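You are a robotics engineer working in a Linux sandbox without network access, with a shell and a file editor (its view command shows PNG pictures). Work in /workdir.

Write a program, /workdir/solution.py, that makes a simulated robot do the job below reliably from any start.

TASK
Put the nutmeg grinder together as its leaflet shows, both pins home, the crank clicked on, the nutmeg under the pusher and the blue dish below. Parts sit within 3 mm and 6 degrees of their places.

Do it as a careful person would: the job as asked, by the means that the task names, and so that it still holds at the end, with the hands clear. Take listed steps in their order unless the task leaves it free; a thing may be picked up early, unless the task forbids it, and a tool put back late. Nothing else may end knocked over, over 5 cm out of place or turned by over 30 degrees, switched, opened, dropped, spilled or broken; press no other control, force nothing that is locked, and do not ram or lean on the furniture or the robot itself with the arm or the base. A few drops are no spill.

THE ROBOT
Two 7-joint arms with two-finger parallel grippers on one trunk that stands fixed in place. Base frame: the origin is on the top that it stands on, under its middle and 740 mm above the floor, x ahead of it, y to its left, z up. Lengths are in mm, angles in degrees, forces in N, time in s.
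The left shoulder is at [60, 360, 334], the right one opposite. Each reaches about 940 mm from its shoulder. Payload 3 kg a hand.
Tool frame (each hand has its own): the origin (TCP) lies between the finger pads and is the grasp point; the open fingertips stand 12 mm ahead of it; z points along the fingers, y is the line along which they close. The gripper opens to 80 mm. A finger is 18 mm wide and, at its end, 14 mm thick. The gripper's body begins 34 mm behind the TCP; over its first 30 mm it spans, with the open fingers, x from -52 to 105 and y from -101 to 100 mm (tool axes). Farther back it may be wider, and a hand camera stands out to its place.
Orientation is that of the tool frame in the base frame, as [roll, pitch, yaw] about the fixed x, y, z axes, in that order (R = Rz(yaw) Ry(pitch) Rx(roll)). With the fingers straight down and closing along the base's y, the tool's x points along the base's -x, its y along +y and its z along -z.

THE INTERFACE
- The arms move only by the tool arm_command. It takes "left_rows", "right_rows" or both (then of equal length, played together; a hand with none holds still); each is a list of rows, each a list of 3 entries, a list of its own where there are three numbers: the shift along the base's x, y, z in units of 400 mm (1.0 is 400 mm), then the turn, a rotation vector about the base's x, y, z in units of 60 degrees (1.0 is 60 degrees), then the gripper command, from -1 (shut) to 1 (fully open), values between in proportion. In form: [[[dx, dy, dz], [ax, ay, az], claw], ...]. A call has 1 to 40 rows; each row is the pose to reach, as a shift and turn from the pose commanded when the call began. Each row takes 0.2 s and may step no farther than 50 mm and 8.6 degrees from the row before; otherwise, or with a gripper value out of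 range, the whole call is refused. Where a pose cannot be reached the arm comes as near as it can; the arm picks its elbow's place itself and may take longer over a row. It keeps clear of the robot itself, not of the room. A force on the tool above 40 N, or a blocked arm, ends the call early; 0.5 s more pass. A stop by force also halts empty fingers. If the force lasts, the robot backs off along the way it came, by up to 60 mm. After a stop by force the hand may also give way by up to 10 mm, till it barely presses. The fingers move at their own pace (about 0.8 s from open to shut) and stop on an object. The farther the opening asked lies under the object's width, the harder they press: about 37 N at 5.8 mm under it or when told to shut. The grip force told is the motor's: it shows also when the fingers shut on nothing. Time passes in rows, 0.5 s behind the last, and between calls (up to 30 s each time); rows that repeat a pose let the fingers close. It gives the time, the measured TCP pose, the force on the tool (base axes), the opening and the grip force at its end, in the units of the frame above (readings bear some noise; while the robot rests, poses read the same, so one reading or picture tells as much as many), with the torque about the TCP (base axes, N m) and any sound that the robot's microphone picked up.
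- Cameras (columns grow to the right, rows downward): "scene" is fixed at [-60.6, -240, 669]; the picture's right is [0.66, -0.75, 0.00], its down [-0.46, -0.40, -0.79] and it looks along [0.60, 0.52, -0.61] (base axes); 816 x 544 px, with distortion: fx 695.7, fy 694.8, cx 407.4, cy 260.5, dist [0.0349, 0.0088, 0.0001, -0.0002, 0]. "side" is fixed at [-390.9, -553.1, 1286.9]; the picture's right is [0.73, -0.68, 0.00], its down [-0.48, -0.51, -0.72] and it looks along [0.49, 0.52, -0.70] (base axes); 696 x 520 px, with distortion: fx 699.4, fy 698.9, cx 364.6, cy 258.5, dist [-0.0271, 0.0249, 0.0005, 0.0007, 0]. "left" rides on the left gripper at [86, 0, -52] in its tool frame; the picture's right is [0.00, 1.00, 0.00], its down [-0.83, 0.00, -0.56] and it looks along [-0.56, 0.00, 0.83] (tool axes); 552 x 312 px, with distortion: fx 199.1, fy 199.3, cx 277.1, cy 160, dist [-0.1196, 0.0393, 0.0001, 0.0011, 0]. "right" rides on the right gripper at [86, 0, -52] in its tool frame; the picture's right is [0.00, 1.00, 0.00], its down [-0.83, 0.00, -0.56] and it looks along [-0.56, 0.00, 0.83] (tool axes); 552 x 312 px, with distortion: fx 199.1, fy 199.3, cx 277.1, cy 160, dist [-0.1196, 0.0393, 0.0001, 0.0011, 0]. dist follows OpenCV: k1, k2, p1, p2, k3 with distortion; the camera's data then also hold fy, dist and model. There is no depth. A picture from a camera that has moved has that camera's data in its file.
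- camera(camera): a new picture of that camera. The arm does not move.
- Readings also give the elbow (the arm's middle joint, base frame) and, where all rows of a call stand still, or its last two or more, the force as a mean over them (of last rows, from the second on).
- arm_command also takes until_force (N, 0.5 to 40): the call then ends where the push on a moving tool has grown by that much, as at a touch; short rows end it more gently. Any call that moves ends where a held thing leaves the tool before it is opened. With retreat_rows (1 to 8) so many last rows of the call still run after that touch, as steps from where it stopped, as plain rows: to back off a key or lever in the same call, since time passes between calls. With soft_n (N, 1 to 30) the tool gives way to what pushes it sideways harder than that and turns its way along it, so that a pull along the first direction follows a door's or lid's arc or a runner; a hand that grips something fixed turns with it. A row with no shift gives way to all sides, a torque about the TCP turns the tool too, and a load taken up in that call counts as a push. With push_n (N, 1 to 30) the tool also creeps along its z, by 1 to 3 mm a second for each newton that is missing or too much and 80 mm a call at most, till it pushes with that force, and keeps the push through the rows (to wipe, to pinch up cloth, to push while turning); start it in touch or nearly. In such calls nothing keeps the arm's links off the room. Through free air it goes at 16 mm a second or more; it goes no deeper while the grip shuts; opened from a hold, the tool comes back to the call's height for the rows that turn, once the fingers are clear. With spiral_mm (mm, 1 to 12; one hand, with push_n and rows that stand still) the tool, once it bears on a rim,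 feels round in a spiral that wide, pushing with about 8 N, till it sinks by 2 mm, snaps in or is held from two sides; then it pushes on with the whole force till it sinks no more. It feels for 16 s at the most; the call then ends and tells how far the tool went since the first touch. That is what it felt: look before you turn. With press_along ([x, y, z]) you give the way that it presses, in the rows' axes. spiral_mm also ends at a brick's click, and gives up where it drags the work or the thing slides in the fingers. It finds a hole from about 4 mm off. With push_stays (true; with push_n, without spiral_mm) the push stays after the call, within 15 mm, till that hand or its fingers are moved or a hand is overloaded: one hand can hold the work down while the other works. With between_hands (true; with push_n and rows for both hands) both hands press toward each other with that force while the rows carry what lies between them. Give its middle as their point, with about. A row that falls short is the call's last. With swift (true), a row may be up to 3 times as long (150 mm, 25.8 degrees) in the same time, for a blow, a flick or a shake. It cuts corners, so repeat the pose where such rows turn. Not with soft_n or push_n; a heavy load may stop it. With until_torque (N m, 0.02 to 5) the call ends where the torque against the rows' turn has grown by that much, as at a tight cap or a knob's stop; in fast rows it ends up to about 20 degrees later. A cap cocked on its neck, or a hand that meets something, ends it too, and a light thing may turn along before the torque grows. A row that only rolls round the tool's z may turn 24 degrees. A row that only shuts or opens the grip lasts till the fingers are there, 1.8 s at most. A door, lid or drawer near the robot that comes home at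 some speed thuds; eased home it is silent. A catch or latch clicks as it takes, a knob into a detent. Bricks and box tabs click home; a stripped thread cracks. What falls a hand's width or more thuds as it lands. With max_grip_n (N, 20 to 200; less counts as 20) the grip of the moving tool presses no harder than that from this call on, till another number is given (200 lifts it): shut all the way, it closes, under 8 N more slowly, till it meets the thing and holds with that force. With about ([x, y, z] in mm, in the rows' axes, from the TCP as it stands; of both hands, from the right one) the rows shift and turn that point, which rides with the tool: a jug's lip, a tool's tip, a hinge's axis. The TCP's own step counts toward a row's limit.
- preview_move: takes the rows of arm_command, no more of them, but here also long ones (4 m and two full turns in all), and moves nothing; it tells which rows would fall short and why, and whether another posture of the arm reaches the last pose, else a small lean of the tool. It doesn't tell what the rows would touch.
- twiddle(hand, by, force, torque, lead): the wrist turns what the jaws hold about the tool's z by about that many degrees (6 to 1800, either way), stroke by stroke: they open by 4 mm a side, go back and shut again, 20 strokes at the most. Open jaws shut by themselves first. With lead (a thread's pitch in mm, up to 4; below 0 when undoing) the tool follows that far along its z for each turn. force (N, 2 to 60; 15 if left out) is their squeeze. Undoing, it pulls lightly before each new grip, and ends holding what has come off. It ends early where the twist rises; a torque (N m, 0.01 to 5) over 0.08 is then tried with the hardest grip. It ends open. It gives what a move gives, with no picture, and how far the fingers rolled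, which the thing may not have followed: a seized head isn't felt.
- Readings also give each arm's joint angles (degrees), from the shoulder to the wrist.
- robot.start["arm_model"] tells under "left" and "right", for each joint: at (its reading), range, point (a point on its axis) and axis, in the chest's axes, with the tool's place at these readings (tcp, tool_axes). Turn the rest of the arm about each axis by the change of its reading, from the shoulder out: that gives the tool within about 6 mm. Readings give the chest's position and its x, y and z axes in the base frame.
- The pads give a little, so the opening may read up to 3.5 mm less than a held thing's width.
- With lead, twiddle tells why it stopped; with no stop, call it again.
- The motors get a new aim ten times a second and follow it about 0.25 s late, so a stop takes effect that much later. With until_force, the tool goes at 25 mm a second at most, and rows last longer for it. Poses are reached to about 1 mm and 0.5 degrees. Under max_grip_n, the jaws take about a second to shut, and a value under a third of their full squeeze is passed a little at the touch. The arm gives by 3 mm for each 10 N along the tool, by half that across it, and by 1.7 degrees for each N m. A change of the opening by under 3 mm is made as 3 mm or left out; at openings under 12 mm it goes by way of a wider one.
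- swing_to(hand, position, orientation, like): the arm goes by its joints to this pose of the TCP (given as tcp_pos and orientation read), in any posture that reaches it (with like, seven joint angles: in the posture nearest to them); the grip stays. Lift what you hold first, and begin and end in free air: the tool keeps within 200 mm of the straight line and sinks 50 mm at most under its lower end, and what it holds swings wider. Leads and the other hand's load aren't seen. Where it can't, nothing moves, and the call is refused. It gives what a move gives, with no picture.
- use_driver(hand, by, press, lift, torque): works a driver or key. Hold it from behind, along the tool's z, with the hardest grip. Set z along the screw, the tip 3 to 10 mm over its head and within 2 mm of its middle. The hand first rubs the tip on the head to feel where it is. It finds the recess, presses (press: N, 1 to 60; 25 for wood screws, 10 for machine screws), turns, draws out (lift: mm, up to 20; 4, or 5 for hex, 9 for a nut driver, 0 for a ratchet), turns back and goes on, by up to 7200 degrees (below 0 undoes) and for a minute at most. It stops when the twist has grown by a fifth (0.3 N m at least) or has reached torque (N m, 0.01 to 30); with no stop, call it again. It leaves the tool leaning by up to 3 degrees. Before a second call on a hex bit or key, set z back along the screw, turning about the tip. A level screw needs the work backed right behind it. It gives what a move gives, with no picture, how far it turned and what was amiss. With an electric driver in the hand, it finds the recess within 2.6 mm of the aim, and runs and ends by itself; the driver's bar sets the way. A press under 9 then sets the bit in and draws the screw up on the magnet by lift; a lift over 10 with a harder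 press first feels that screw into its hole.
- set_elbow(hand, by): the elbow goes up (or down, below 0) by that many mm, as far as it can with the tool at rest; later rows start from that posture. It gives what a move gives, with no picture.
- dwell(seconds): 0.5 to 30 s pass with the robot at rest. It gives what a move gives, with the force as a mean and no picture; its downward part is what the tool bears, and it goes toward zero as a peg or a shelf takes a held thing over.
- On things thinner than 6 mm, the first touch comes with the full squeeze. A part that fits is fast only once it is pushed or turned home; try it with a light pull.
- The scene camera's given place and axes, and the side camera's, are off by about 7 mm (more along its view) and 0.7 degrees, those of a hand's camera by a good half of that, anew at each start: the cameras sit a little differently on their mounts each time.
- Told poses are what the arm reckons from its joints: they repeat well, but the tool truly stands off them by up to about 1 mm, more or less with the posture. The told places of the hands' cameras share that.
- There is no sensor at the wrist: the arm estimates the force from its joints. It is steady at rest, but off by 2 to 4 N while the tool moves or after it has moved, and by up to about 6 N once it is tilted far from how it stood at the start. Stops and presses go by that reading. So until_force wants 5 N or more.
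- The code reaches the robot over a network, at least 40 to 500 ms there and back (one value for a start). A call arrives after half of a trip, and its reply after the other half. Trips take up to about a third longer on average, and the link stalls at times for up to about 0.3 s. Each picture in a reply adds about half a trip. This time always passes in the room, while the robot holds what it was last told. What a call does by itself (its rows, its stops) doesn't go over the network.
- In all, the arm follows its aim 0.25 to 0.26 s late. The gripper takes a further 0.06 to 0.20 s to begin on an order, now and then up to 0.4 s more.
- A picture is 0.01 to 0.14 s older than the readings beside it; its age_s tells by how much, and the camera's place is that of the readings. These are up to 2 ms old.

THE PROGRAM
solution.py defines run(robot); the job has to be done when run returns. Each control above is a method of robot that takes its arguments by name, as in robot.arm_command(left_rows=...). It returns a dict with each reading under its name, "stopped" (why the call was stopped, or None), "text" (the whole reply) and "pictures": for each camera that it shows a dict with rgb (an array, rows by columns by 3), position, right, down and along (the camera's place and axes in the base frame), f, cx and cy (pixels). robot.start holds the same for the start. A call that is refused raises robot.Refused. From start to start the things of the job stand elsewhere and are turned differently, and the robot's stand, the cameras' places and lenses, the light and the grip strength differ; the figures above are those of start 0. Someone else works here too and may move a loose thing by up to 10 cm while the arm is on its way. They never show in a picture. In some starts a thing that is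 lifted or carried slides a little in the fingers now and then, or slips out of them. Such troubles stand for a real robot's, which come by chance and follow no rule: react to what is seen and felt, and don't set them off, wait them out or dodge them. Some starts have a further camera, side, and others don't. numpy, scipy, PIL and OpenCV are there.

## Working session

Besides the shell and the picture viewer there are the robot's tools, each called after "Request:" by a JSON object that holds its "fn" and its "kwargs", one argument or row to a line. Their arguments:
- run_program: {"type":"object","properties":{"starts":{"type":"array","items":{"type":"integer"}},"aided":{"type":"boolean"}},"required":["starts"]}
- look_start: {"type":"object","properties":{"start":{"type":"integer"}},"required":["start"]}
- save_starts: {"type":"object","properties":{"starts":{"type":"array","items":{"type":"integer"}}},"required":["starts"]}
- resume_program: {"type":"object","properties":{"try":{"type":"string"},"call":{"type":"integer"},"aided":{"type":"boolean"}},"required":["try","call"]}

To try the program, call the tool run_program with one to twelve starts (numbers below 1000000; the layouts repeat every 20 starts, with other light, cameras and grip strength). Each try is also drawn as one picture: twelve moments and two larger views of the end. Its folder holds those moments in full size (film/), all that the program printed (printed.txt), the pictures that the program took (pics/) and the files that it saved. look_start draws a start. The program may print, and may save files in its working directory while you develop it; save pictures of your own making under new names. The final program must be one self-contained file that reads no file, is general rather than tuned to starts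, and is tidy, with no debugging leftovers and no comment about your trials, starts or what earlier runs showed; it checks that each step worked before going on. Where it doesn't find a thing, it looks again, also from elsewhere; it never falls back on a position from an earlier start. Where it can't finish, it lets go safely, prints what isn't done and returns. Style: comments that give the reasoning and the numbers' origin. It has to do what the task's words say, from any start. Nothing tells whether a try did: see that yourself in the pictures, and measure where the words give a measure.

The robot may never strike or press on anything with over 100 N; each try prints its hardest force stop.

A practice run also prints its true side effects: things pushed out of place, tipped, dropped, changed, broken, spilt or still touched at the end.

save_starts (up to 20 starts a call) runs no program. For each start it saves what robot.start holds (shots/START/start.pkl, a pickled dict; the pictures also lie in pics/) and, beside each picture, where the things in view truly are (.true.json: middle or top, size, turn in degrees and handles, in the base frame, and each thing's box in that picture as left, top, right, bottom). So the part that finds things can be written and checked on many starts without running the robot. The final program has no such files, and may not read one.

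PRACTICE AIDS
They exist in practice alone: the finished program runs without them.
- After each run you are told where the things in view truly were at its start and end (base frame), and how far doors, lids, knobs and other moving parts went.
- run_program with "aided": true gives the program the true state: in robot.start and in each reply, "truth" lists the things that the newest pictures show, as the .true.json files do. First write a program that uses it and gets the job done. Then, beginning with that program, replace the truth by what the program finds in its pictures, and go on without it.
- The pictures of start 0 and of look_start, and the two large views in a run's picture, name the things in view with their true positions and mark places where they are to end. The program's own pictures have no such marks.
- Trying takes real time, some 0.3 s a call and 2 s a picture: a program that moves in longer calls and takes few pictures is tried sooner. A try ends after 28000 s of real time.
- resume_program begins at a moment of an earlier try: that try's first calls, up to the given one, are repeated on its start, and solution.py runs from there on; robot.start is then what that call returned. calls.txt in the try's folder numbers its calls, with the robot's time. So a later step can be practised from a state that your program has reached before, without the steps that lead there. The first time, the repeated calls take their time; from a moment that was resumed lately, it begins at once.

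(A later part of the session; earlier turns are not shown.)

```bash
cd /workdir; cat src/h_plan.py
```

```text
# ---------------------------------------------------------------------------
# Planning: which hand takes a part how, and where the base has to stand for that
# ---------------------------------------------------------------------------

# The leaflet's steps 2 to 11: the part, what takes it, its pose on that, the way in, how deep it goes in,
# and how far short of home the hand may let go of it (a drum that sticks out farther tips in the housing's
# mouth). The pins come from the base's label side (-y).
Seat = namedtuple("Seat", "taker pose way depth shorts")
SEATS = {
    "column": Seat("base", TR(SOCKET_X, 0, 16), -UP, 23, (0,)),
    "pin1": Seat("base", TR(SOCKET_X, -22, 29) @ RX(-90), EYE4[1, :3], 49, (0, 8, 16)),
    "housing": Seat("column", TR(0, 0, 56.5), -UP, 23.5, (0,)),
    "pin2": Seat("housing", TR(0, -22, 10.5) @ RX(-90), EYE4[1, :3], 49, (0, 8, 16)),
    "drum": Seat("housing", TR(41, 0, AXLE_Z) @ RZ(180) @ RY(90), -EYE4[0, :3], 72, (19,)),
    "crank": Seat("housing", TR(-51.8, 0, AXLE_Z) @ RZ(90) @ RX(90), EYE4[0, :3], 17, (0,)),
    "chute": Seat("housing", TR(0, 0, 81), -UP, 12, (0,)),
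    "nutmeg": Seat("chute", TR(0, 0, -7.5), -UP, 50, (48,)),
    "pusher": Seat("chute", TR(0, 0, 13.5), -UP, 28.5, (11,)),
    "dish": Seat("base", TR(RECESS_X, 0, 12), -UP, 4, (0,)),
}
HANGING = TR(-51.8, 0, AXLE_Z) @ RY(90)     # the crank on the housing once it is let go
PUSHED = ("pin1", "pin2", "drum")           # these go the last of their way before the fingertips
BALL = TR(55.5, 0, -14)                     # the ball on the crank


def lean(heading, tilt):
    """The tool pointing down, turned about the upright, its fingers tilted toward its camera's side."""
    return RZ(heading) @ RY(tilt) @ DOWN


def grasps(frame, headings, width, best, ahead=0.0, most=65, cost=0):
    """Tool poses round a point of a part, which lies `ahead` of the TCP; the width there; what each costs."""
    return [(frame @ lean(heading, tilt) @ TR(0, 0, -ahead), width, cost + abs(tilt - best) / 15)
            for heading in headings for tilt in range(-most, most + 1, 5)]


# The points are high enough for the fingertips (12 to 15 mm under the TCP) to clear what is below.
SQUARE, ROUND = range(0, 360, 90), range(0, 360, 30)
GRASPS = {
    # Closing along the base, the pads bear its weight's lever; across it, it would swing between them.
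    "base": grasps(TR(SOCKET_X, 0, 32), (90, 270), 43.7, 0, most=20),
    "column": grasps(TR(0, 0, 70), SQUARE, 30, 10),
    "pin": grasps(RX(90) @ TR(0, -17.5, 8), (270,), 18, 35) + grasps(RX(90) @ TR(0, -17.5, 8), (90,), 18, -60),
    # The housing is taken by its collar or by its ends; where room is short, by one side of its ends.
    "housing": (grasps(TR(0, 0, 86), (0, 180), 45.2, 10) + grasps(TR(-2, 0, 79), (90, 270), 54, 10)
                + [grasp for y in (19, -19) for grasp in grasps(TR(-2, y, 71), (90, 270), 54, 0, most=15, cost=5)]),
    "drum": grasps(RY(-90) @ TR(17, 0, 1), (180,), 45.4, 35) + grasps(RY(-90) @ TR(17, 0, 1), (0,), 45.4, -20),
    # The crank is taken by its ball, with one finger's side against its arm (15.2 mm wide). Without that
    # backing it would turn in the fingers, and sit askew, when it is pressed on.
    "crank": [(RX(-90 * up) @ TR(55.5, up * (9.3 / np.cos(a) + 7.6 * np.tan(abs(a))), 0) @ lean(heading, np.degrees(a))
               @ TR(0, 0, -3.5), 27.6, abs(a * up * (180 - heading) / 90 - 0.2) * 4)
              for up in (1, -1) for heading in (90, 270) for a in np.radians(range(-42, 43, 6))],
    "chute": grasps(TR(0, 0, 32), SQUARE, 36, 5),
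    "nutmeg": grasps(TR(0, 0, 11), ROUND, 22, 0, 6, 30),
    # Held by its round knob, the pusher may turn in the fingers, so its square body is preferred.
    "pusher": grasps(TR(0, 0, 33), SQUARE, 27.5, 5) + grasps(TR(0, 0, 50), ROUND, 23, 5, 4, 50, cost=4),
    "dish": grasps(TR(0, 0, 23.4), ROUND, 56, -20, 7, 40),
}
GRASPS = {name: sorted((grasp for grasp in table if distance(placed(grasp[0][None], HAND), SHAPES[name].solids, table=False) > 0),
                       key=lambda grasp: grasp[2]) for name, table in GRASPS.items()}
# Just to be moved aside, the crank can also be taken across its arm: by its hub's ends, or by ball and arm.
HOLDS = {**GRASPS, "crank": GRASPS["crank"] + [
    grasp for up in (1, -1) for x, y, width in ((0, -11, 22), (55.5, 11.6, 32.4))
    for grasp in grasps(RX(-90 * up) @ TR(x, up * y, 0), (0, 180), width, 0, 3.5, 35, cost=3)]}
# Turns that leave a part as it was.
ALIKE = {
    "column": [RZ(a) @ end for a in (0, 180) for end in (EYE4, TR(0, 0, 80) @ RX(180))],
    "chute": [RZ(a) @ end for a in SQUARE for end in (EYE4, TR(0, 0, 41.7) @ RX(180))],
    "pin": [RZ(a) for a in SQUARE], "pusher": [RZ(a) for a in SQUARE],
    "drum": [RZ(a) for a in ROUND], "nutmeg": [RZ(a) for a in ROUND], "dish": [RZ(a) for a in ROUND],
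}

GOOD = 8.0                  # mm of air, or degrees of joint room, beyond which more is no use
GAPE, SLACKEN = 20.0, 10.0  # how much wider than a part the fingers stand to take it, and to let it go
BACK, LIFT = 40.0, 20.0     # mm of straight way before a grasp, and of straight lift after it

# Where a part is to be let go, the way in, the length of that way, and what this choice costs.
Goal = namedtuple("Goal", "pose way length cost seat short")
# `lying` is the part's pose as the grasp counts it.
Plan = namedtuple("Plan", "name worth margin arm grasp width lying goal")


def kind(name):
    return name.rstrip("12")


def goals_for(name, places):
    seat = SEATS[name]
    way = places[seat.taker][:3, :3] @ seat.way
    # The crank goes on with its arm to either side, level or aslant; let go, it swings down.
    turns = [(side + a, abs(a) / 30) for a in (0, 20, -20, 40, -40, 60, -60) for side in (0, 180)] if name == "crank" else [(0, 0)]
    return [Goal(shifted(places[seat.taker] @ seat.pose @ RZ(a), -way * short), way, seat.depth - short,
                 cost + (short - seat.shorts[0]) / 4, seat.pose @ RZ(a), short) for a, cost in turns for short in seat.shorts]


def goal_on_table(T):
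    return Goal(T, -UP, 0.0, 0.0, None, 0)


def entry(goal):
    """The shift from a goal to where the free move ends and the way in begins."""
    return -goal.way * (goal.length + 12) + UP * 5 * (goal.way[2] < -0.5)


def margins(arm, stages, width, solids, swivel=0):
    """For each of many choices, the least margin over a move. Each stage is a stack of poses, and is joined
    to the first by a straight line."""
    least = np.where(stages[0][:, 2, 2] < -0.2, GOOD, -99.0)       # no hand gets under a part on a table
    for T in arm.barred:
        for poses in stages:
            alike = np.einsum("nij,ij->n", poses[:, :3, :3], T[:3, :3]) > 1 + 2 * np.cos(np.radians(7))
            least[alike & (np.linalg.norm(poses[:, :3, 3] - T[:3, 3], axis=1) < 15)] = -99
    postures = np.zeros((len(stages), len(least), 7))
    for q, poses in zip(postures, stages):
        k = np.nonzero(least > 0)[0]
        q[k], room = arm.chain.solve(poses[k], swivel)
        # On a straight line, the arm cannot change over to another posture.
        steady = np.abs(q[k] - postures[0, k]).max(1, initial=0) < 40
        least[k] = np.minimum(least[k], np.where(steady, room - JOINT_ROOM + arm.daring, -99))
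    # Fingers have to come close to things, so a millimetre there counts as four.
    for q in postures:
        k = np.nonzero(least > 0)[0]
        least[k] = np.minimum(least[k], arm.clearance(q[k], width, solids, far=GOOD, fingers=4) + arm.daring)
    for poses in stages[1:] if len(least) else ():
        for part in np.linspace(0, 1, int(gap(stages[0][0], poses[0])[0] / 12) + 2)[1:-1]:
            k = np.nonzero(least > 0)[0]
            tool = stages[0][k] + part * (poses[k] - stages[0][k])
            least[k] = np.minimum(least[k], arm.hand_clearance(tool, width, solids, far=GOOD, fingers=4) + arm.daring)
    return least


def plan_takes(arm, T, width, solids):
    """For a stack of grasps, the margin, and the elbow's swivel that gives it; an odd posture counts a quarter."""
    stages = [T, T @ TR(0, 0, -BACK), TR(0, 0, LIFT) @ T]
    rated = np.array([margins(arm, stages, min(width + GAPE, 80), solids, swivel) / (4 if swivel else 1) for swivel in arm.swivels])
    alone = distance(placed(T, finger_balls(width)), solids, 1, table=False) > 0     # nothing else between the fingers
    return np.where(alone, rated.max(0), -99), np.array(arm.swivels)[rated.argmax(0)]


def plan_move(arm, name, places, goals, enough=np.inf):
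    """The best way for one hand to bring a part to one of the goals, or None. Cheap grasps are tried first.
    A part that has no place counts as lying wherever that suits the grasp."""
    table = (HOLDS if goals[0].seat is None else GRASPS)[kind(name)]
    alike = places[name] @ np.array(ALIKE.get(kind(name), [EYE4])) if name in places else LYING[name][0][0][None]
    solids, best, known = solids_of(places, but=[name]) + arm.other.as_solids(arm.other.parked), None, {}
    for first in range(0, len(table), 24):
        G, widths, costs = (np.array(column) for column in zip(*table[first:first + 24]))
        if best and (best.worth >= GOOD - costs[0] or best.margin >= enough):
            break
        for width in set(widths):
            for goal in goals:
                k = np.nonzero((widths == width) & (GOOD - costs - goal.cost > (best.worth if best else -99)))[0]
                T = goal.pose @ G[k]
                put = margins(arm, [T, pose(entry(goal)) @ T, T @ TR(0, 0, -BACK)], width + SLACKEN, solids)
                k, put = k[put > 0], put[put > 0]
                if not len(k):
                    continue
                T = (alike[:, None] @ G[k]).reshape(-1, 4, 4)
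                # Symmetry brings the same tool pose up again and again, so each is rated once.
                keys = [S.round(2).tobytes() for S in T + 1000]
                new = list({key: i for i, key in enumerate(keys) if key not in known}.values())
                if new:
                    N = T[new]
                    rated = plan_takes(arm, N, width, solids)[0] if name in places else distance(placed(N, HAND), [], GOOD)
                    known.update(zip([keys[i] for i in new], rated))
                margin = np.minimum(np.reshape([known[key] for key in keys], (len(alike), -1)), put)
                # A part is best taken with the fingers closing level, and not far from upright.
                aslant = (10 * np.abs(T[:, 2, 1]) + (1 + T[:, 2, 2])).reshape(margin.shape)
                worth = np.where(margin > 0, margin - costs[k] - goal.cost - aslant, -99)
                i, j = np.unravel_index(worth.argmax(), worth.shape)
                if worth[i, j] > (best.worth if best else -99):
                    best = Plan(name, worth[i, j], margin[i, j], arm, G[k[j]], width, alike[i], goal)
    return best


Push = namedtuple("Push", "worth margin arm pose opening")


def ranked(arm, poses, costs, margin, opening):
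    return [Push(margin[k] - costs[k], margin[k], arm, poses[k], opening) for k in np.argsort(costs - margin) if margin[k] > 0]


def plan_pushes(arm, name, places, short):
    """All ways for a hand to push a pin or the drum home with the fingertips' leading edge, best first. A pin
    is pushed with shut fingers, 2 mm over its axis; on the drum's rim (radius 20 to 25 mm) they stand 30 mm
    apart, and the hand may roll about the drum."""
    seat, opening = SEATS[name], 30 if name == "drum" else 0
    frame = (places[seat.taker] @ pose(seat.pose[:3, 3]) @ RZ(np.degrees(np.arctan2(seat.way[1], seat.way[0])))
             @ (EYE4 if name == "drum" else TR(-22, 0, 2)))
    choices = [(frame @ RX(roll) @ lean(heading, side * tilt) @ TR(-9 * side, 0, -12), abs(roll) / 60 + abs(tilt - 40) / 20)
               for roll in (range(-90, 91, 15) if name == "drum" else (0,))
               for heading, side in ((180, 1), (0, -1)) for tilt in range(8, 76, 6)]
    T, costs = (np.array(column) for column in zip(*choices))
    solids = solids_of(places, but=[name]) + arm.other.as_solids(arm.other.parked)
    return ranked(arm, T, costs, margins(arm, [T, pose(-frame[:3, 0] * (short + 25)) @ T], opening, solids), opening)


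def plan_turns(arm, places, spin):
    """All ways for a hand to take the drum's rim (50.5 mm across) and turn it by the motion `spin`, best first."""
    middle = places["housing"] @ TR(43, 0, AXLE_Z)
    choices = [(middle @ RX(roll) @ lean(heading, side * tilt), abs(roll) / 60 + abs(tilt - 35) / 20)
               for roll in range(-60, 61, 10) for heading, side in ((0, 1), (180, -1)) for tilt in range(15, 66, 5)]
    T, costs = (np.array(column) for column in zip(*choices))
    solids = solids_of(places, but=["drum"]) + arm.other.as_solids(arm.other.parked)
    stages = [S @ back for S in (T, spin @ T) for back in (EYE4, TR(0, 0, -BACK))]
    return ranked(arm, T, costs, margins(arm, stages, 50.5 + GAPE, solids), 50.5 + GAPE)


def best_of(plans):
    return max(filter(None, plans), key=lambda plan: plan.worth, default=None)


def backstop(arm, T, pushes):
    """Of the pushes on the drum, the best beside the arm that holds the crank at the tool pose T."""
    helper, q = arm.other, arm.chain.solve([T, T @ TR(0, 0, -BACK)])[0]
    postures = helper.chain.solve([push.pose for push in pushes])[0]
    air = helper.clearance(postures, 30, arm.as_solids(q[0]), far=GOOD) + arm.daring
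    return best_of(push._replace(worth=push.worth - max(push.margin - a, 0), margin=min(push.margin, a))
                   for push, a in zip(pushes, air) if a > 0)


def built_up_to(name, places):
    """The places as they will be when it is this part's turn."""
    places = dict(places)
    for earlier, seat in list(SEATS.items())[:list(SEATS).index(name)]:
        places[earlier] = places[seat.taker] @ (HANGING if earlier == "crank" else seat.pose)
    return places


def with_push(plan, push):
    """A plan is only as good as the push that goes with it."""
    lost = push and max(plan.margin - push.margin, 0)
    return push and plan._replace(worth=plan.worth - lost, margin=plan.margin - lost)


def plan_step(arms, name, places, enough=np.inf):
    """The best plan for one of the leaflet's steps, or None. The first arm, which stands in front of the
    work, is preferred."""
    best, goals = None, goals_for(name, places)
    for arm, cost in zip(arms, (0, 3)):
        pushes = plan_pushes(arm.other, "drum", places, 0) if name == "crank" else None
        for some in [goals] if pushes is None else [[goal] for goal in goals if pushes]:
            if best and (best.worth >= GOOD - cost - some[0].cost or best.margin >= enough):
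                break
            plan = plan_move(arm, name, places, some, enough)
            if plan and pushes:
                plan = with_push(plan, backstop(arm, plan.goal.pose @ plan.grasp, pushes))
            best = best_of([best, plan and plan._replace(worth=plan.worth - cost)])
    if best and name in PUSHED:
        return with_push(best, best_of(push for arm in arms for push in plan_pushes(arm, name, places, best.goal.short + 2)))
    return best


LOOSE = ("column", "housing", "crank", "chute", "nutmeg", "pusher", "dish")     # these stand on the bare table
HARDEST_FIRST = ("pin1", "pin2", "dish", "crank", "drum", "housing", "column", "chute", "pusher", "nutmeg")
UNDOABLE, ONE_MOVE = 50.0, 4.0      # what it costs if a step can't be done, and to move a part once more


def without(places, names):
    return {name: T for name, T in places.items() if name not in names}


def has_air(name, poses, places):
    """Whether a part would have 10 mm of air all round at each pose."""
    balls = placed(np.reshape(poses, (-1, 4, 4)), load_balls(name, EYE4))
    return distance(balls, solids_of(places, but=[name]), 11, table=False) > 10


def table_spots(name, places, yaws, step):
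    """Poses of a part that are surely on the table: within the outline of the things that stand on it."""
    feet = np.vstack([apply(T, SHAPES[n].tri.reshape(-1, 3)) for n, T in places.items()])
    table = cv2.convexHull(feet[feet[:, 2] < 12, :2].astype(np.float32))
    x, y = np.round(places[name][:2, 3])
    inset = {"base": 50, "drum": 40, "crank": 32, "pin": 25}.get(kind(name), 15)     # keeps all its feet inside
    return np.array([TR(x + i, y + j, 0) @ RZ(yaw) @ LYING[name][0][0]
                     for i in range(-20 * step, 20 * step, step) for j in range(-20 * step, 20 * step, step)
                     if cv2.pointPolygonTest(table, (x + i, y + j), True) > inset for yaw in yaws])


def lack(arms, names, places, floor=UNDOABLE, undoable=UNDOABLE):
    """What these steps lack of a fair margin, summed up. The sum ends once it has passed `floor`."""
    total = 0.0
    for name in sorted(names, key=HARDEST_FIRST.index):
        if total >= floor:
            break
        plan = plan_step(arms, name, built_up_to(name, places), enough=3)
        # The dish goes in close under the housing wherever the base stands.
        total += max((1 if name == "dish" else 3) - plan.margin, 0) if plan else undoable
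    return total


def plan_shift(arms, name, T, places):
    """How a part is moved to a place on the table, or None."""
    plans = (plan_move(arm, name, places, [goal_on_table(T)], enough=3) for arm in arms)
    return next(filter(None, plans), None) if has_air(name, T, places)[0] else None


def plan_site(arms, places):
    """Where the base should stand, or None if it may stay. Drum and crank come from its two ends and the pins
    from its front, so the leaflet is best behind it. Loose parts can be cleared away, at a cost."""
    base, front, bare = places["base"], yaw_of(places["leaflet"]), without(places, LOOSE)
    sites = table_spots("base", places, front + np.arange(-45, 46, 15), 20)
    sites = sites[has_air("base", sites, bare)]
    costs = (ONE_MOVE * (1 + sum(~has_air("base", sites, {name: places[name]}) for name in LOOSE))
             + [gap(T, base)[0] / 100 + abs(wrap(yaw_of(T) - front)) / 30 for T in sites])
    best, least = None, UNDOABLE
    for tries, (cost, T) in enumerate([(0.0, base)] + sorted(zip(costs, sites), key=lambda site: site[0])):
        if cost >= least - 1 or (tries > 60 and least < UNDOABLE):
            break
        cost += lack(arms, SEATS, {**bare, "base": T}, least - cost)
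        if cost < least and (T is base or plan_shift(arms, "base", T, bare)):
            covered = [name for name in LOOSE if not has_air("base", T, {name: places[name]})[0]]
            cost += lack(arms, SEATS, {**without(places, covered), "base": T}, least - cost, ONE_MOVE)
            if cost < least:
                best, least = None if T is base else T, cost
    return best


def blockers(doable, places, loose):
    """The fewest loose parts that must go elsewhere for something to become doable; None if that won't do."""
    gone = list(loose)
    if not doable(without(places, gone)):
        return None
    for name in loose:
        if doable(without(places, set(gone) - {name})):
            gone.remove(name)
    return gone


def plan_aside(arms, doable, places, steps, site):
    """A move of a loose part that brings something nearer to being doable, and spoils none of the steps that
    are left, for which the base will stand on `site`; or None."""
    gone = blockers(doable, places, sorted(steps, key=lambda name: name in LOOSE)) or []
    for name in gone:
        def can_be_taken(places):
            table, solids = HOLDS[kind(name)], solids_of(places, but=[name])
            return any(plan_takes(arm, places[name] @ alike @ [G for G, w, _ in table if w == width], width, solids)[0].max() > 0
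                       for arm in arms for alike in ALIKE.get(kind(name), [EYE4]) for width in {grasp[1] for grasp in table})

        def can_follow(step, T):
            later = {**without(places, gone), name: T, "base": site}
            return lack(arms, [step], without(later, [name] if T is None else [])) < UNDOABLE

        if not can_be_taken(places):
            plan = plan_aside(arms, can_be_taken, places, [step for step in steps if step != name], site)
            if plan:
                return plan
            continue
        spots = table_spots(name, places, range(0, LYING[name][0][1], 45), 30)
        spots = spots[has_air(name, spots, places) & has_air(name, spots, {"base": site})]
        # The left hand is most at ease some 450 mm from its shoulder, and the tower needs 150 mm round it. A
        # little chance keeps the tries from crowding on one place.
        costs = (np.abs(np.linalg.norm(spots[:, :2, 3] - arms[0].chain.shoulder[:2], axis=1) - 450) / 3
                 + np.maximum(150 - np.linalg.norm(spots[:, :3, 3] - apply(site, [SOCKET_X, 0, 0]), axis=1), 0)
                 + 60 * np.random.default_rng(0).random(len(spots)))
        kept = [step for step in steps if step == name or can_follow(step, None)]
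        for T in spots[np.argsort(costs)[:250]]:
            plan = can_follow(name, T) and plan_shift(arms, name, T, places)
            if plan and doable({**without(places, gone), name: T}) and all(can_follow(step, T) for step in kept):
                return plan
    return None


# The hand camera in the tool frame, as the robot's description gives it.
CAMERA = TR(86, 0, -52) @ RY(-34) @ RZ(90)


def plan_views(arm, places, point, heading, slope, reach):
    """The best tool poses from which the camera sees a point, from about `reach` mm away, looking along `heading`
    and `slope` degrees downward. The point lies above the picture's middle, clear of the fingers."""
    choices = [(pose(point) @ RZ(heading + turned) @ RY(90 + min(slope + steeper, 90)) @ RZ(roll - 90)
                @ TR(0, 0, -reach - farther) @ RX(-10) @ inv(CAMERA),
                abs(turned) / 12 + steeper / 8 + farther / 25 + abs(roll) / 200)
               for turned in (0, -20, 20, -45, 45) for steeper in (0, 12, 25) for farther in (0, 40, 90)
               for roll in range(-180, 180, 45)]
    T, costs = (np.array(column) for column in zip(*choices))
    q, room = arm.chain.solve(T)
    k = np.nonzero(room > JOINT_ROOM + 3)[0]
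    solids = solids_of(places, but=[arm.load]) + arm.other.as_solids()
    air = arm.clearance(q[k], 80, solids, arm.load_balls(), 25)
    k, air = k[air > 10], air[air > 10]
    return T[k[np.argsort(costs[k] - air / 5)[:3]]]
```

```bash
cd /workdir; sed -n 1,380p src/i_job.py
```

```text
# ---------------------------------------------------------------------------
# The job
# ---------------------------------------------------------------------------

# The table lies in front of the left arm. From 350 mm up, these six camera places (x, y, the hand's
# heading) show all of it twice or more; the differing headings bring out how the camera sits on its hand.
SURVEY = ((250, 170, -20), (440, 150, -90), (620, 170, -170), (620, 350, -180), (440, 350, -110), (260, 360, 0))
TABLE = ((100, -30), (800, 700))
PARKING = {"left": TR(600, 400, 640) @ RY(-40) @ lean(90, 0), "right": TR(460, -260, 320) @ DOWN}
TRIES = 8
# Only where nothing else helps may plans use up nearly half of the hand's 4 mm of air, and then also turn the
# elbow aside. Close to its own foot, the arm gains reach so, above all with its forearm rolled over.
RESORTS = ((0.0, (0,)), (1.8, (0,)), (1.8, (0, 10, -10, 15, -15, 20, -20, 60)))
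# Headings (from the base's x) along which a part shows well, and how deep it sits.
SIGHTS = {"pin1": (135, 45, 160), "pin2": (135, 45, 160), "drum": (110, 140, 80), "crank": (30, 60, 0), "dish": (130, 90, 170)}
NEAR = 2.0      # mm before a hole's mouth at which a part is lined up
# Where the mouth is tried if a part lands on its rim; the fits leave about half a mm a side.
PECKS = [(0, 0)] + [(r * np.cos(a), r * np.sin(a)) for r, first in ((0.9, 0), (1.7, 0.5))
                    for a in first + np.pi / 3 * np.array([0, 3, 1, 4, 2, 5])]


class Job:
    def __init__(self, robot):
        self.robot, self.reply = robot, robot.start
        self.places = {}            # the pose of each thing, as last seen
        self.built = ["base"]       # the parts that are on the grinder
        self.lost = set()           # things that are no longer where they were last seen
        self.faint = set()          # things that were missed in a picture though they had not moved
        self.tries = 0              # how often the present step has failed
        self.arms = self.left, self.right = [Arm(self, hand, PARKING[hand]) for hand in ("left", "right")]
        self.left.other, self.right.other = self.right, self.left

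    def call(self, control, **arguments):
        reply = getattr(self.robot, control)(**arguments)
        if "left_tcp_pos" in reply:     # a picture comes without readings
            self.reply = reply
        dbg_call(self, control, arguments, reply)
        return reply

    # Looking ---------------------------------------------------------------

    def survey(self, aside=0):
        """Pictures of the whole table; `aside` gives other places to look from."""
        views = []
        for x, y, heading in SURVEY:
            T = lean(heading + 20 * aside, 34)
            T[:3, 3] = np.array([x + 40 * aside, y - 30 * abs(aside), 350]) - (T @ CAMERA)[:3, 3]
            views += self.left.look_from([shifted(T, UP * higher) for higher in (0, 50, 100)])
        return views

    def look_at(self, arm, point, heading, slope, reach):
        arm.other.park()
        return arm.look_from(plan_views(arm, self.places, point, heading, slope, reach))

    def calibrate(self, views, reaches):
        """Fits all known things and the cameras' mounts to each other."""
        bodies = {name: resting(name, T, 3, 3) for name, T in self.places.items() if name != "leaflet"}
        for mount in {view.mount for view in views}:
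            mount.forget()
        fit(list(bodies.values()), views, reaches, learn=True)
        self.places.update({name: body.T for name, body in bodies.items()})
        dbg("cal", [a.mount.fix.round(2) for a in self.arms], {n: round(float(b.score), 2) for n, b in bodies.items()})

    def find_everything(self):
        self.places, self.lost, views = {}, set(), []
        for arm in self.arms:
            arm.mount = Mount()
        for aside in (0, 1, -1):
            views += self.survey(aside)
            # Things of a clear colour are found though the camera is unsure; they tell how it sits.
            for names, slack in ((("base", "dish", "chute"), 3.5), (LYING, 1.5)):
                slices = Slices(views, *TABLE, slack)
                for name in names:
                    bodies = [] if name in self.places else candidates(name, slices, self.places)
                    if bodies and bodies[0].score > (SURE if name in SEATS else LIKELY):
                        self.places[name] = bodies[0].T
                if self.places:
                    self.calibrate(views, (6, 3))
            # The hand goes down for a closer look only when it knows where the leaflet stands.
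            for name in SEATS if "leaflet" in self.places else ():
                if name not in self.places:
                    self.locate(name, slices, dict(self.places), False)
            missing = [name for name in LYING if name not in self.places]
            if not missing:
                break
        else:
            raise Trouble("not found: " + ", ".join(missing))
        self.places["rest"] = rest_under(self.places)
        self.calibrate(views, (3,))
        # Close, slanting pictures tell a camera's shift from its turn; the right camera is measured here too.
        base = self.places["base"][:3, 3] + UP * 20
        for heading in (60, 170):
            views += self.look_at(self.left, base, heading, 55, 170)
        self.calibrate(views, (3,))
        for point, heading, slope, reach in ((base - [0, 90, 0], 0, 90, 300), (base, 40, 55, 190), (base, 130, 60, 190)):
            views += self.look_at(self.right, point, heading, slope, reach)
            self.calibrate(views, (12, 6, 3) if reach == 300 else (6, 3))
        # Pictures from before and after a thing was moved don't belong in one fit.
        for view in views:
            self.watch(view)
        if "base" in self.lost:
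            raise Trouble("the base has moved between the pictures")

    def watch(self, view):
        """Notes the things on the table that should show in a picture, but don't."""
        for name in {"base", *self.steps_left()} - {self.left.load, self.right.load} - self.faint:
            _, uv, across = view.outline(SHAPES[name], self.places[name], others(self.places, name))
            if len(uv) > {"nutmeg": 15, "base": 120}.get(name, 50) and view.match(uv, across, 3, 1.5)[1].mean() < ABSENT:
                self.lost.add(name)
                dbg("MISSED", name, len(uv), view.match(uv, across, 3, 1.5)[1].mean().round(2))

    def look_round(self, aside=0):
        """Looks whether all things are where they were, and searches for those that are not."""
        views = self.survey(aside)
        for name in {"base", *self.steps_left()} - {self.left.load, self.right.load}:
            body = self.grinder(3) if name == "base" else resting(name, self.places[name], 3, 4)
            fit([body], views, (3,), others(self.places, *(self.built if name == "base" else [name])))
            dbg("  still", name, round(body.score, 2), body.points)
            if body.score < LIKELY:
                self.lost.add(name)
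                continue
            if name in self.lost:
                self.lost.remove(name)
                self.faint.add(name)
            self.relocate(name, body.T)
        for more in ([], [aside + 1], [aside - 1]):
            if self.lost:
                views += [view for aside in more for view in self.survey(aside)]
                self.search(views)
        if self.lost:
            raise Trouble("not found: " + ", ".join(sorted(self.lost)))

    def search(self, views):
        """Looks for the lost things on the table. The part whose turn it is may also have fallen into its seat."""
        slices = Slices(views, *TABLE, 1.5)
        for name in sorted(self.lost):
            known = without(self.places, [*self.lost, *(self.built if name == "base" else [])])
            if self.locate(name, slices, known, True):
                self.lost.remove(name)
            elif [name] == self.steps_left()[:1]:
                self.lost.remove(name)
                self.built.append(name)
                last, self.places[name] = self.places[name], self.seat(name)
                try:
                    self.inspect(name, self.left, least=LIKELY)
                except Trouble:
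                    self.places[name] = last

    def locate(self, name, slices, known, fallen):
        """Looks from three sides at the places that the slices suggest for a part, and where it was last, till it
        is seen within 120 mm of one. Notes its pose and tells whether it was."""
        bodies, before, tried = candidates(name, slices, known, fallen), dict(self.places), []
        spots = [body.T for body in bodies if body.score > ABSENT]
        if fallen:
            last = pose(middle_of(name, self.places[name]) * [1, 1, 0]) @ LYING[name][0][0]
            spots.insert(int(bool(bodies) and bodies[0].score > SURE), last)
        dbg("locate", name, [(round(b.score, 2), middle_of(name, b.T).round().tolist()) for b in bodies[:4]])
        for T in spots:
            point = middle_of(name, T)
            if len(tried) < 3 and all(np.linalg.norm(point - other) > 60 for other in tried):
                tried.append(point)
                self.relocate(name, T)      # so that the hand keeps clear of it
                views = [view for heading, slope in ((160, 55), (90, 70), (20, 55))
                         for view in self.look_at(self.left, point, heading, slope, 200)]
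                close = Slices(views, point[:2] - 120, point[:2] + 120, 1.5)
                found = candidates(name, close, known, fallen) if views else bodies
                dbg("  close", point.round(), len(views), [(round(b.score, 2), middle_of(name, b.T).round().tolist()) for b in found[:3]])
                dbg_true(name, point)
                if found and found[0].score > LIKELY:
                    self.relocate(name, found[0].T)
                    dbg("refound", name, fmt(found[0].T))
                    return True
        self.places = before
        return False

    def relocate(self, name, T):
        """Notes a part's new pose; what is built on it goes along."""
        poses = {name: T}
        for other in self.built[1:]:
            if SEATS[other].taker in poses:
                poses[other] = T @ inv(self.places[name]) @ self.places[other]
        self.places.update(poses)

    def grinder(self, mm):
        base = self.places["base"]
        return Body([(name, inv(base) @ self.places[name]) for name in self.built], base, (mm, mm, 0, 0, 0, 0.75 * mm))

    def see_grinder(self, views):
        """Corrects the place of the grinder as a whole, if enough of it shows."""
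        body = self.grinder(2)
        fit([body], views, (4, 2), others(self.places, *self.built))
        dbg("  grinder", body.move.round(1), round(body.score, 2), body.points)
        if body.points > 120:
            if body.score < ABSENT:
                self.lost.add("base")
                raise Trouble("the grinder is not where it was")
            self.relocate("base", body.T)
        dbg_seen(self, 'base')

    def see_part(self, name, views, mm, degrees, along=0.0):
        """Corrects the pose of a part on the grinder, where the joints' play lets it lean. `along` is how far
        it may be from there on the way in. Tells how well it was seen."""
        T, way, screens = self.places[name], self.way_in(name), others(self.places, name)
        axes = inv(T) @ pose(middle_of(name, T), self.places["base"][:3, :3])
        sigma = np.maximum([mm, mm, 0.4], np.abs(way @ (T @ axes)[:3, :3]) * along)
        starts = [T] + [shifted(self.seat(name), -way * short) for short in range(0, 29, 4) if name in PUSHED]
        bodies = [Body([(name, EYE4)], S, (*sigma, degrees, degrees, degrees), axes) for S in starts]
        if name == "crank":     # friction stops its swing up to some 15 degrees from plumb
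            bodies = [Body([(name, EYE4)], T @ RZ(a), (mm, mm, along, degrees, degrees, 6)) for a in (0, 7, -7, 14, -14, 21, -21)]
        for body in bodies:
            fit([body], views, (2 * max(mm, along) + 1, 2), screens)
        # Where the pictures leave it open, the part is taken to be where the hand has left it.
        body = max(bodies, key=lambda body: body.score + 0.07 * (body is bodies[0] and name in PUSHED))
        dbg("  part", name, body.move.round(1), round(body.score, 2), body.points, round(painted(name, body.T, views, screens), 2))
        if body.points < (12 if name == "nutmeg" else 35):
            return 0.0
        # Edges between faces of one strong colour hardly show from close by, but the colour does. The drum's
        # holes offer edges for any outline, so in the chute only the nutmeg's colour counts.
        score = max(body.score * (name != "nutmeg"), SURE * painted(name, body.T, views, screens) * (len(views) > 1))
        if score > ABSENT:
            self.relocate(name, body.T)
        dbg_seen(self, name)
        return score

    def way_in(self, name):
        return self.places[SEATS[name].taker][:3, :3] @ SEATS[name].way

    def see_load(self, arm, view):
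        """Corrects how the part lies in the fingers, and notes whether it has slid there.

        The hand's own camera hardly tells how far away the part is, so the fit keeps close to the pose in
        which it was taken. A slide shows in that its edges leave the pixels where they last were; the
        changing background alone spoils up to a third of them."""
        arm.check_load()
        if arm.marks and len(arm.marks[0]) > 10:
            offset, weight = view.match(*arm.marks, 0, 0.7)
            stayed = ((np.abs(offset) < 0.6) & (weight > 0.15)).mean()
            arm.slid = bool(arm.slid or stayed < 0.5)
            dbg("  stayed", round(stayed, 2), len(offset), "SLID" * int(stayed < 0.5))
        screens = others(self.places, arm.load)
        body = Body([(arm.load, EYE4)], arm.taken, (0.5, 0.3, 0.5, 0.5, 0.4, 0.5), inv(arm.taken), held=True)
        fit([body], [view], (4, 2), screens)
        dbg("  load", arm.load, body.move.round(1), round(body.score, 2), body.points, arm.width)
        arm.grip = body.T
        self.places[arm.load] = arm.T @ arm.grip
        _, uv, across = view.outline(SHAPES[arm.load], self.places[arm.load], screens, True)
        offset, weight = view.match(uv, across, 3, 1.5) if len(uv) else (np.zeros(0),) * 2
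        arm.marks = (uv + offset[:, None] * across)[weight > 0.3], across[weight > 0.3]
        dbg_held(arm)

    # Handling --------------------------------------------------------------

    def take(self, plan):
        name, arm = plan.name, plan.arm
        dbg("take", name, arm.hand, round(plan.margin, 1), plan.goal.short, fmt(plan.lying @ plan.grasp), "->", fmt(plan.goal.pose @ plan.grasp))
        arm.other.park()
        T = plan.lying @ plan.grasp
        swivel = plan_takes(arm, T[None], plan.width, solids_of(self.places, but=[name]))[1][0]
        arm.travel(T @ TR(0, 0, -BACK), min(plan.width + GAPE, 80), swivel)
        view = arm.look()
        self.watch(view)
        body = resting(name, plan.lying, 3, 4)
        fit([body], [view], (14, 5, 2), others(self.places, name))
        dbg("  before", body.move.round(1), round(body.score, 2), body.points)
        if body.score < ABSENT or gap(body.T, plan.lying)[0] > 6:
            self.lost.add(name)
        if self.lost:
            raise Trouble("not where it was: " + ", ".join(sorted(self.lost)))
        self.places[name] = arm.source = body.T
        T = body.T @ plan.grasp
        # The fingers come down 3 mm beside the crank's arm, and only then move up to it.
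        above = shifted(T, -3 * body.T[:3, 2] * (name == "crank")) @ TR(0, 0, -BACK)
        arm.settle(above)
        if not arm.reach_in(T):
            arm.move(above, 10)
            raise Trouble(f"the fingers met something on their way to the {name}")
        arm.fingers(0)
        dbg("  grip", arm.width, arm.force().round(1), arm.read("joint angles"))
        if not -5 < arm.width - plan.width < 3:
            arm.fingers(min(plan.width + GAPE, 80))
            arm.move(above, 10)
            raise Trouble(f"the fingers did not get the {name}")
        arm.load, arm.held_width, arm.marks, arm.slid = name, arm.width, None, False
        arm.grip = arm.taken = inv(arm.T) @ body.T
        self.see_load(arm, arm.look())
        # A part that sits askew on the grinder has to come out of its seat first.
        seated = name in SEATS and name not in PUSHED and gap(body.T, self.seat(name))[0] < 20
        arm.move(shifted(arm.T, UP * (LIFT + SEATS[name].depth if seated else LIFT)), 5)
        self.see_load(arm, arm.look())

    def let_go(self, arm):
        self.places[arm.load] = arm.T @ arm.grip
        arm.load = None
        arm.fingers(arm.held_width + SLACKEN)
        arm.move(arm.T @ TR(0, 0, -BACK), 8)

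    def set_down(self, arm, T):
        """Puts the part in the hand on the table at T."""
        name = arm.load
        arm.come_over(shifted(T @ inv(arm.grip), UP * 17))
        height = (arm.T @ arm.grip - T)[2, 3]
        # The base weighs 16 N, and the table should have taken most of that before the fingers open.
        arm.push(-UP, height + (10 if name == "base" else 4), 14 if name == "base" else 6)
        dbg("  down", fmt(arm.T @ arm.grip), arm.force().round(1))
        self.let_go(arm)
        body, view = resting(name, T, 3, 4), arm.look()
        fit([body], [view], (10, 4, 2), others(self.places, name))
        dbg("  stands", body.move.round(1), round(body.score, 2))
        self.places[name] = body.T
        self.watch(view)
        if body.score < ABSENT:
            self.lost.add(name)
            raise Trouble(f"the {name} is not where it was set down")

    def shift(self, plan):
        self.take(plan)
        self.set_down(plan.arm, plan.goal.pose)

    def line_up(self, plan, before):
        """Holds the part `before` mm short of where it is to be let go, by a picture that shows both it and
        what takes it, so that the errors of arm and camera drop out. Gives the tool's pose at that goal."""
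        name, arm, taker = plan.name, plan.arm, SEATS[plan.name].taker
        for _ in range(3):
            view = arm.look()
            self.see_load(arm, view)
            # After a slide its pose is known to some mm only, so it is better taken anew.
            if arm.slid and name != "nutmeg" and self.tries < TRIES / 2:
                raise Trouble(f"the {name} has slid in the fingers")
            self.see_grinder([view])
            self.watch(view)
            if taker != "base":
                self.see_part(taker, [view], 0.8, 0.7)
            way = self.way_in(name)
            T = shifted(self.places[taker] @ plan.goal.seat @ inv(arm.grip), -way * plan.goal.short)
            off = gap(arm.T @ arm.grip, shifted(T, -way * before) @ arm.grip)
            if not arm.can_be_at(T, load=False):
                raise Trouble(f"the hand has no room to bring the {name} in")
            arm.settle(shifted(T, -way * before))
            if off[0] < 2 and off[1] < 1.5:
                break
        return T

    def insert(self, plan):
        """Brings the part in the hand into its seat, as far as the plan says."""
        name, arm, goal = plan.name, plan.arm, plan.goal
        arm.come_over(shifted(goal.pose @ inv(arm.grip), entry(goal)))
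        self.line_up(plan, goal.length + 8)
        if name == "crank":
            self.back_up(plan)
        T = self.line_up(plan, goal.length + NEAR + 1)
        way = self.way_in(name)
        sides = unit(np.cross(way, [0.3, 0.3, 1] if abs(way[2]) < 0.5 else self.places["base"][:3, 1]))
        sides = np.array([sides, np.cross(way, sides)])

        def left_to_go():
            return (T[:3, 3] - arm.T[:3, 3]) @ way

        # Parts that stand in their seats are pressed on it. Where one only has to be far enough in, a
        # push must stay under the 9 N that tip the grinder.
        beyond = 0 if goal.short or name == "crank" else 9
        start, landed = goal.length + NEAR, 0.0
        for k, peck in enumerate(PECKS):
            if not (name in ("chute", "pusher") and landed > goal.length - 3 and self.corner_first(arm, shifted(T, -way * landed), k)):
                arm.settle(shifted(T, peck @ sides - way * start))
            touched = arm.push(way, left_to_go() + beyond, 8 if way[2] < -0.5 else 6)
            landed = left_to_go()
            dbg("  peck", k, touched, round(left_to_go(), 1), (sides @ (arm.T[:3, 3] - T[:3, 3])).round(1), arm.force().round(1))
            if landed < -6:
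                raise Trouble(f"the {name} met no seat")
            if landed < (4.5 if name == "crank" else np.clip(goal.length / 4, 2.5, 5)):
                return
            start = landed + 3 if landed > goal.length - 3 else min(landed + 3, goal.length + NEAR)
            arm.rows([shifted(arm.T, -way * (start - landed))] * 2)
            if k % 4 == 0 and start > goal.length - 3:
                T = self.line_up(plan, start)
        raise Trouble(f"the {name} does not go in")

    def corner_first(self, arm, T, k):
```

```bash
cd /workdir; sed -n 381,700p src/i_job.py
```

```text
        """Starts a square part that lands on its seat's rim with the tool at T; tells whether there was room to.

        These parts have no chamfer and half a mm of play. Tilted by 7 degrees, the k-th corner dips 2.2 mm into
        the mouth while the others are still above the rim. Moved outward, it finds the two walls, and the tower
        yields to it. Set upright there, the part has all the play on its far sides."""
        corner = T @ arm.grip @ RZ(45 + 90 * k) @ TR(np.hypot(*SHAPES[arm.load].solids[0][1][:2]), 0, 0)
        poses = [corner @ TR(out, 0, up) @ RY(tilt) @ inv(corner) @ T
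                 for out, up, tilt in ((-2.2, 2.5, 7), (-2.2, -2.2, 7), (2, -2.2, 7), (2, -2.2, 0), (1, -4, 0), (0, -5, 0))]
        if not arm.can_be_at(poses[0], load=False):
            return False
        arm.move(poses[0], 2)
        arm.settle(poses[0])
        arm.rows([S for A, B in zip(poses, poses[1:]) for S in line(A, B, 1, 1) + [B]], until_force=8)
        dbg("  corner", self.reply["stopped"], untwist(inv(corner) @ arm.T @ inv(T) @ corner).round(1))
        return True

    def choose(self, planner):
        """The best of the hand poses that a planner gives for either arm, or None."""
        for resort in [0] * 6 + [1] * 6:
            self.dare(resort)
            push = best_of(push._replace(worth=push.worth - cost) for arm, cost in zip(self.arms, (0, 4)) for push in planner(arm))
            if push and push.arm.reaches(push.pose):
                return push
        return None

    def push_home(self, name):
        """Pushes a pin or the drum the last of its way with the fingertips; gives the arm that did it."""
        way = self.way_in(name)
        short = max((self.seat(name) - self.places[name])[:3, 3] @ way, 0) + 2
        push = self.choose(lambda arm: plan_pushes(arm, name, self.places, short))
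        if not push:
            raise Trouble(f"no hand has room to push the {name} home")
        arm, T = push.arm, push.pose
        arm.travel(shifted(T, -way * (short + 25)), push.opening)
        arm.move(shifted(T, -way * (short + 6)), 5)
        arm.settle(shifted(T, -way * (short + 6)))
        # The tower gives way by up to 12 mm before it pushes back, so the push goes on past the seat, in
        # steps with the force read at rest.
        free = None
        for _ in range(int(short + 18)):
            self.call("arm_command", **arm.step(way))
            free = arm.force() @ way if free is None else free
            dbg("  push", round((arm.T[:3, 3] - T[:3, 3]) @ way, 1), round(free - arm.force() @ way, 1))
            if free - arm.force() @ way > 6:
                break
        left = (T[:3, 3] - arm.T[:3, 3]) @ way
        dbg("  pushed", arm.hand, round(-left, 1), round(free - arm.force() @ way, 1), "from", round(short, 1))
        self.call("arm_command", **arm.step(-way * 4))
        arm.move(shifted(T, -way * (short + 25)), 4)
        self.places[name] = shifted(self.seat(name), -way * max(left - 1, 0))
        return arm

    def back_up(self, plan):
        """Sets the other hand's fingertips 2 mm before the drum's rim, since the crank would push it out."""
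        helper, way = plan.arm.other, self.way_in("drum")
        self.dare(1)
        pushes = plan_pushes(helper, "drum", without(self.places, ["crank"]), 0)
        push = pushes and backstop(plan.arm, plan.goal.pose @ inv(plan.arm.grip), pushes)
        if not push:
            raise Trouble("no hand has room to hold the drum in")
        helper.travel(shifted(push.pose, -way * 25), push.opening)
        helper.move(shifted(push.pose, -way * 2), 4)
        helper.settle(shifted(push.pose, -way * 2))

    def click(self, arm):
        """Both hands close in till the crank snaps on, which takes 10 to 18 N."""
        helper, way = arm.other, self.way_in("crank")
        free, clicked, pressed = arm.force() @ way, False, 0
        for _ in range(16):
            reply = self.call("arm_command", **arm.step(way), **helper.step(-way))
            clicked, pressed = "snap" in reply["text"] or "click" in reply["text"], free - arm.force() @ way
            dbg("  click", clicked, round(pressed, 1), round(helper.force() @ way, 1), fmt(inv(self.places["housing"]) @ arm.T @ arm.grip))
            if clicked or pressed > 27 or reply["stopped"]:
                break
        # The arms give by up to 3 mm for 10 N; that is taken back before anything lets go.
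        ease = 0.2 * max(pressed, 0) + 0.5
        self.call("arm_command", **arm.step(-way * ease), **helper.step(way * ease))
        helper.move(shifted(helper.T, way * 25), 4)
        helper.park()
        if not clicked:
            raise Trouble("the crank did not click")

    # Steps -----------------------------------------------------------------

    def seat(self, name):
        return self.places[SEATS[name].taker] @ (HANGING if name == "crank" else SEATS[name].pose)

    def misfit(self, name):
        """How far a part is from its seat: mm along the way in and across it, and degrees other than about a
        round part's axis."""
        seat, T = self.seat(name), self.places[name]
        slant = np.degrees(np.arccos(np.clip(seat[:3, 2] @ T[:3, 2], -1, 1)))
        middle, way = SHAPES[name].tri.mean((0, 1)) * (name != "crank"), self.way_in(name)
        off = apply(seat, middle) - apply(T, middle)
        return off @ way, np.linalg.norm(np.cross(off, way)), slant if name in (*PUSHED, "dish", "nutmeg") else gap(seat, T)[1]

    def steps_left(self):
        return [name for name in SEATS if name not in self.built]

    def dare(self, resort):
        for arm in self.arms:
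            arm.daring, arm.swivels = RESORTS[resort]

    def plan(self, planner, site):
        """What a planner gives for the present places, once the robot has confirmed its reach. If it gives
        nothing, loose parts are set aside, with the base's `site` kept free."""
        for resort in range(len(RESORTS)):
            self.dare(resort)
            for _ in range(14):
                if self.lost:
                    self.look_round()
                plan = planner(self.places)
                if plan is None:
                    aside = plan_aside(self.arms, planner, self.places, self.steps_left(), site)
                    if aside is None:
                        break
                    if self.confirmed(aside):
                        self.shift(aside)
                elif plan is True or self.confirmed(plan):
                    return plan
        raise Trouble("the hands have no room for it")

    def confirmed(self, plan):
        return all(plan.arm.reaches(T @ plan.grasp) for T in (plan.lying, plan.goal.pose))

    def make_room(self):
        """Turns the base to face the hands, and moves parts that could not be reached when their turn comes."""
        self.dare(0)
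        site = plan_site(self.arms, self.places)
        if site is not None:
            self.shift(self.plan(lambda places: plan_shift(self.arms, "base", site, places), site))
        for name in SEATS:
            self.plan(lambda places: True if lack(self.arms, [name], places) < UNDOABLE else None, self.places["base"])

    def bring(self, name):
        """Takes a part to its seat, or as near to it as the fingers can go, and lets go of it."""
        plan = self.plan(lambda places: plan_step(self.arms, name, places), self.places["base"])
        arm, way = plan.arm, self.way_in(name)
        self.take(plan)
        try:
            self.insert(plan)
            if name == "crank":
                self.click(arm)
        except Trouble:
            out = plan.goal.length + 12 - (plan.goal.pose - arm.T @ arm.grip)[:3, 3] @ way
            if arm.load and out > 0 and gap(arm.T @ arm.grip, plan.goal.pose)[0] < plan.goal.length + 30:
                arm.move(shifted(arm.T, -way * out), 4)
            raise
        self.let_go(arm)
        self.built.append(name)
        self.places[name] = shifted(self.seat(name), -way * plan.goal.short * (way[2] > -0.5))
        return arm

    def straighten_crank(self):
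        """Friction stops the crank's swing up to 18 degrees from plumb. The drum, whose rim is easier to get at,
        turns it the rest of the way."""
        for _ in range(3):
            axle = self.places["housing"] @ TR(0, 0, AXLE_Z)
            _, y, z = (inv(axle) @ self.places["crank"] @ BALL)[:3, 3]
            angle = np.degrees(np.arctan2(y, -z))
            spin = axle @ RX(-angle) @ inv(axle)
            push = abs(angle) > 2.5 and self.choose(lambda arm: plan_turns(arm, self.places, spin))
            dbg("  plumb", round(angle, 1), push and (push.arm.hand, round(push.margin, 1), fmt(push.pose)))
            if not push:
                return
            arm = push.arm
            arm.travel(push.pose @ TR(0, 0, -BACK), push.opening)
            arm.settle(push.pose @ TR(0, 0, -BACK))
            if arm.reach_in(push.pose):
                arm.fingers(0)
                dbg("  rim", arm.width, arm.force().round(1))
                arm.rows(line(arm.T, spin @ arm.T, angle=2) + [spin @ arm.T])
                arm.fingers(push.opening)
                self.places["crank"] = self.seat("crank")
            arm.move(arm.T @ TR(0, 0, -BACK), 8)
            self.inspect("crank", arm)

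    def see_tower(self, views, name):
        self.see_grinder(views)
        for part in ("column", "housing"):
            if part in self.built and part != name:
                self.see_part(part, views, 1.5, 1.2)
        return self.see_part(name, views, 1.2, 1.5, 2.5)

    def is_home(self, name):
        """Sideways, the seat leaves a part no more than its play, and the nutmeg may roll to the chute's wall; so
        what counts is how deep it sits. Pictures tell a height less well than a length, but there the part's weight
        helps it home. The dish alone lies loose. The crank is free to turn."""
        short, aside, degrees = self.misfit(name)
        return (-6 < short < (3.5 if SEATS[name].way[2] else 2.2) and aside < (2.6 if name == "dish" else 5) and degrees < (25 if name == "crank" else 4.5)
                or name == "nutmeg")

    def inspect(self, name, arm, home=True, least=ABSENT):
        """Sees how a part sits on the grinder: from where the hand is, and while in doubt from more sides."""
        views, expected = [arm.look()], self.places[name]
        middle = middle_of(name, expected)
        for heading in [*SIGHTS.get(name, (90, 150, 30)), None]:
            self.relocate(name, expected)
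            score = self.see_tower(views, name)
            dbg("  seen", name, round(score, 2), np.round(self.misfit(name), 1), self.reply["time"])
            if heading is None or (score > LIKELY and (self.is_home(name) or not home or len(views) > 1)):
                break
            views += self.look_at(self.left, middle, yaw_of(self.places["base"]) + heading, 85 if name == "nutmeg" else 35, 150)
        for view in views:
            self.watch(view)
        if score < least:
            self.built.remove(name)
            self.lost.add(name)
            raise Trouble(f"the {name} is not seen on the grinder")

    def do_step(self, name):
        pushed = name in PUSHED
        self.inspect(name, self.left if name in self.built else self.bring(name), home=not pushed)
        for _ in range(3 * pushed):
            self.inspect(name, self.push_home(name))
            if self.is_home(name):
                break
        if name == "crank":
            self.straighten_crank()
        dbg("done", name, np.round(self.misfit(name), 1), self.reply["time"])
        if not self.is_home(name):
            if not pushed and name != "crank":
                self.built.remove(name)
            raise Trouble("it sits {:.1f} mm short, {:.1f} mm aside and {:.1f} degrees askew".format(*self.misfit(name)))

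    def put_back(self, arm):
        """Sets down what a hand holds: where it came from, or else on the nearest free spot."""
        name, rest = arm.load, without(self.places, [arm.load])
        spots = table_spots(name, {**rest, name: arm.source}, yaw_of(arm.T @ arm.grip) + np.arange(0, 360, 45), 30)
        spots = sorted(spots[has_air(name, spots, rest)], key=lambda T: sum(gap(T, arm.source)))
        if distance(placed(arm.source[None], load_balls(name, EYE4)), solids_of(rest, but=["rest"]), table=False)[0] > 0:
            spots.insert(0, arm.source)
        for T in spots[:200]:
            if arm.can_be_at(T @ inv(arm.grip), load=False) and arm.can_be_at(shifted(T, UP * 17) @ inv(arm.grip), load=False):
                return self.set_down(arm, T)
        raise Trouble(f"there is no place to set the {name} down")

    def recover(self):
        """Empties the hands and looks at all things anew. If something has moved, that must be found before
        anything is set down, unless the load is the base, which would fill the picture."""
        for arm in self.arms:
            if arm.load:
                if self.lost and arm.load != "base":
                    self.look_round()
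                self.put_back(arm)
        self.look_round((self.tries - 1) % 2)

    def attempt(self, what, step, *arguments):
        """Does a step. If it fails, all is looked at anew, the hands are emptied, and it is tried again."""
        for self.tries in range(TRIES):
            try:
                if self.tries and step != self.find_everything:
                    self.recover()
                return step(*arguments)
            except (Trouble, self.robot.Refused) as trouble:
                print(f"{what}: {trouble}")
                dbg("TROUBLE", what, trouble, self.calls)
        raise Trouble(f"{what} failed {TRIES} times")

    def review(self):
        """Later steps may have disturbed earlier ones, so the finished grinder is looked at from three sides. Gives the
        parts in doubt. Column and housing are right if their pins are home, and the pusher hides the nutmeg."""
        middle, front = apply(self.places["housing"], [0, 0, 30]), yaw_of(self.places["base"])
        views = [view for heading in (140, 90, 50) for view in self.look_at(self.left, middle, front + heading, 30, 190)]
        doubts = []
        for name in ("pin1", "pin2", "drum", "crank", "chute", "pusher", "dish"):
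            score = self.see_tower(views, name)
            dbg("  review", name, round(score, 2), np.round(self.misfit(name), 1))
            if score < ABSENT or not self.is_home(name) or self.misfit(name)[2] > 4.5:
                doubts.append(name)
        return doubts

    def work(self):
        # The left hand may start over the leaflet, so it first draws back toward the table's front.
        self.right.park()
        self.left.move(shifted(self.left.T, [0, -60, max(0, 310 - self.left.T[2, 3])]))
        self.attempt("looking", self.find_everything)
        dbg_truth(self)
        self.attempt("making room", self.make_room)
        for name in SEATS:
            self.attempt(name, self.do_step, name)
        for name in self.attempt("last look", self.review):
            self.attempt(name, self.do_step, name)

    def clear_hands(self):
        """Leaves both hands empty and away from the work, whatever has gone before."""
        def lower(arm):
            arm.push(-UP, arm.T[2, 3], 8)
            self.let_go(arm)

        for arm in self.arms:
            for step in (self.put_back, self.put_back, lower):
                if arm.load:
                    with suppress(Trouble, self.robot.Refused):
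                        step(arm)
        for arm in self.arms * 2:
            with suppress(Trouble, self.robot.Refused):
                arm.park()


def run(robot):
    job = Job(robot)
    try:
        job.work()
    except (Trouble, robot.Refused) as trouble:
        print(f"Not finished: {trouble}. Still to be put in: {', '.join(job.steps_left()) or 'nothing'}.")
    job.clear_hands()
    dbg_end(job)
```

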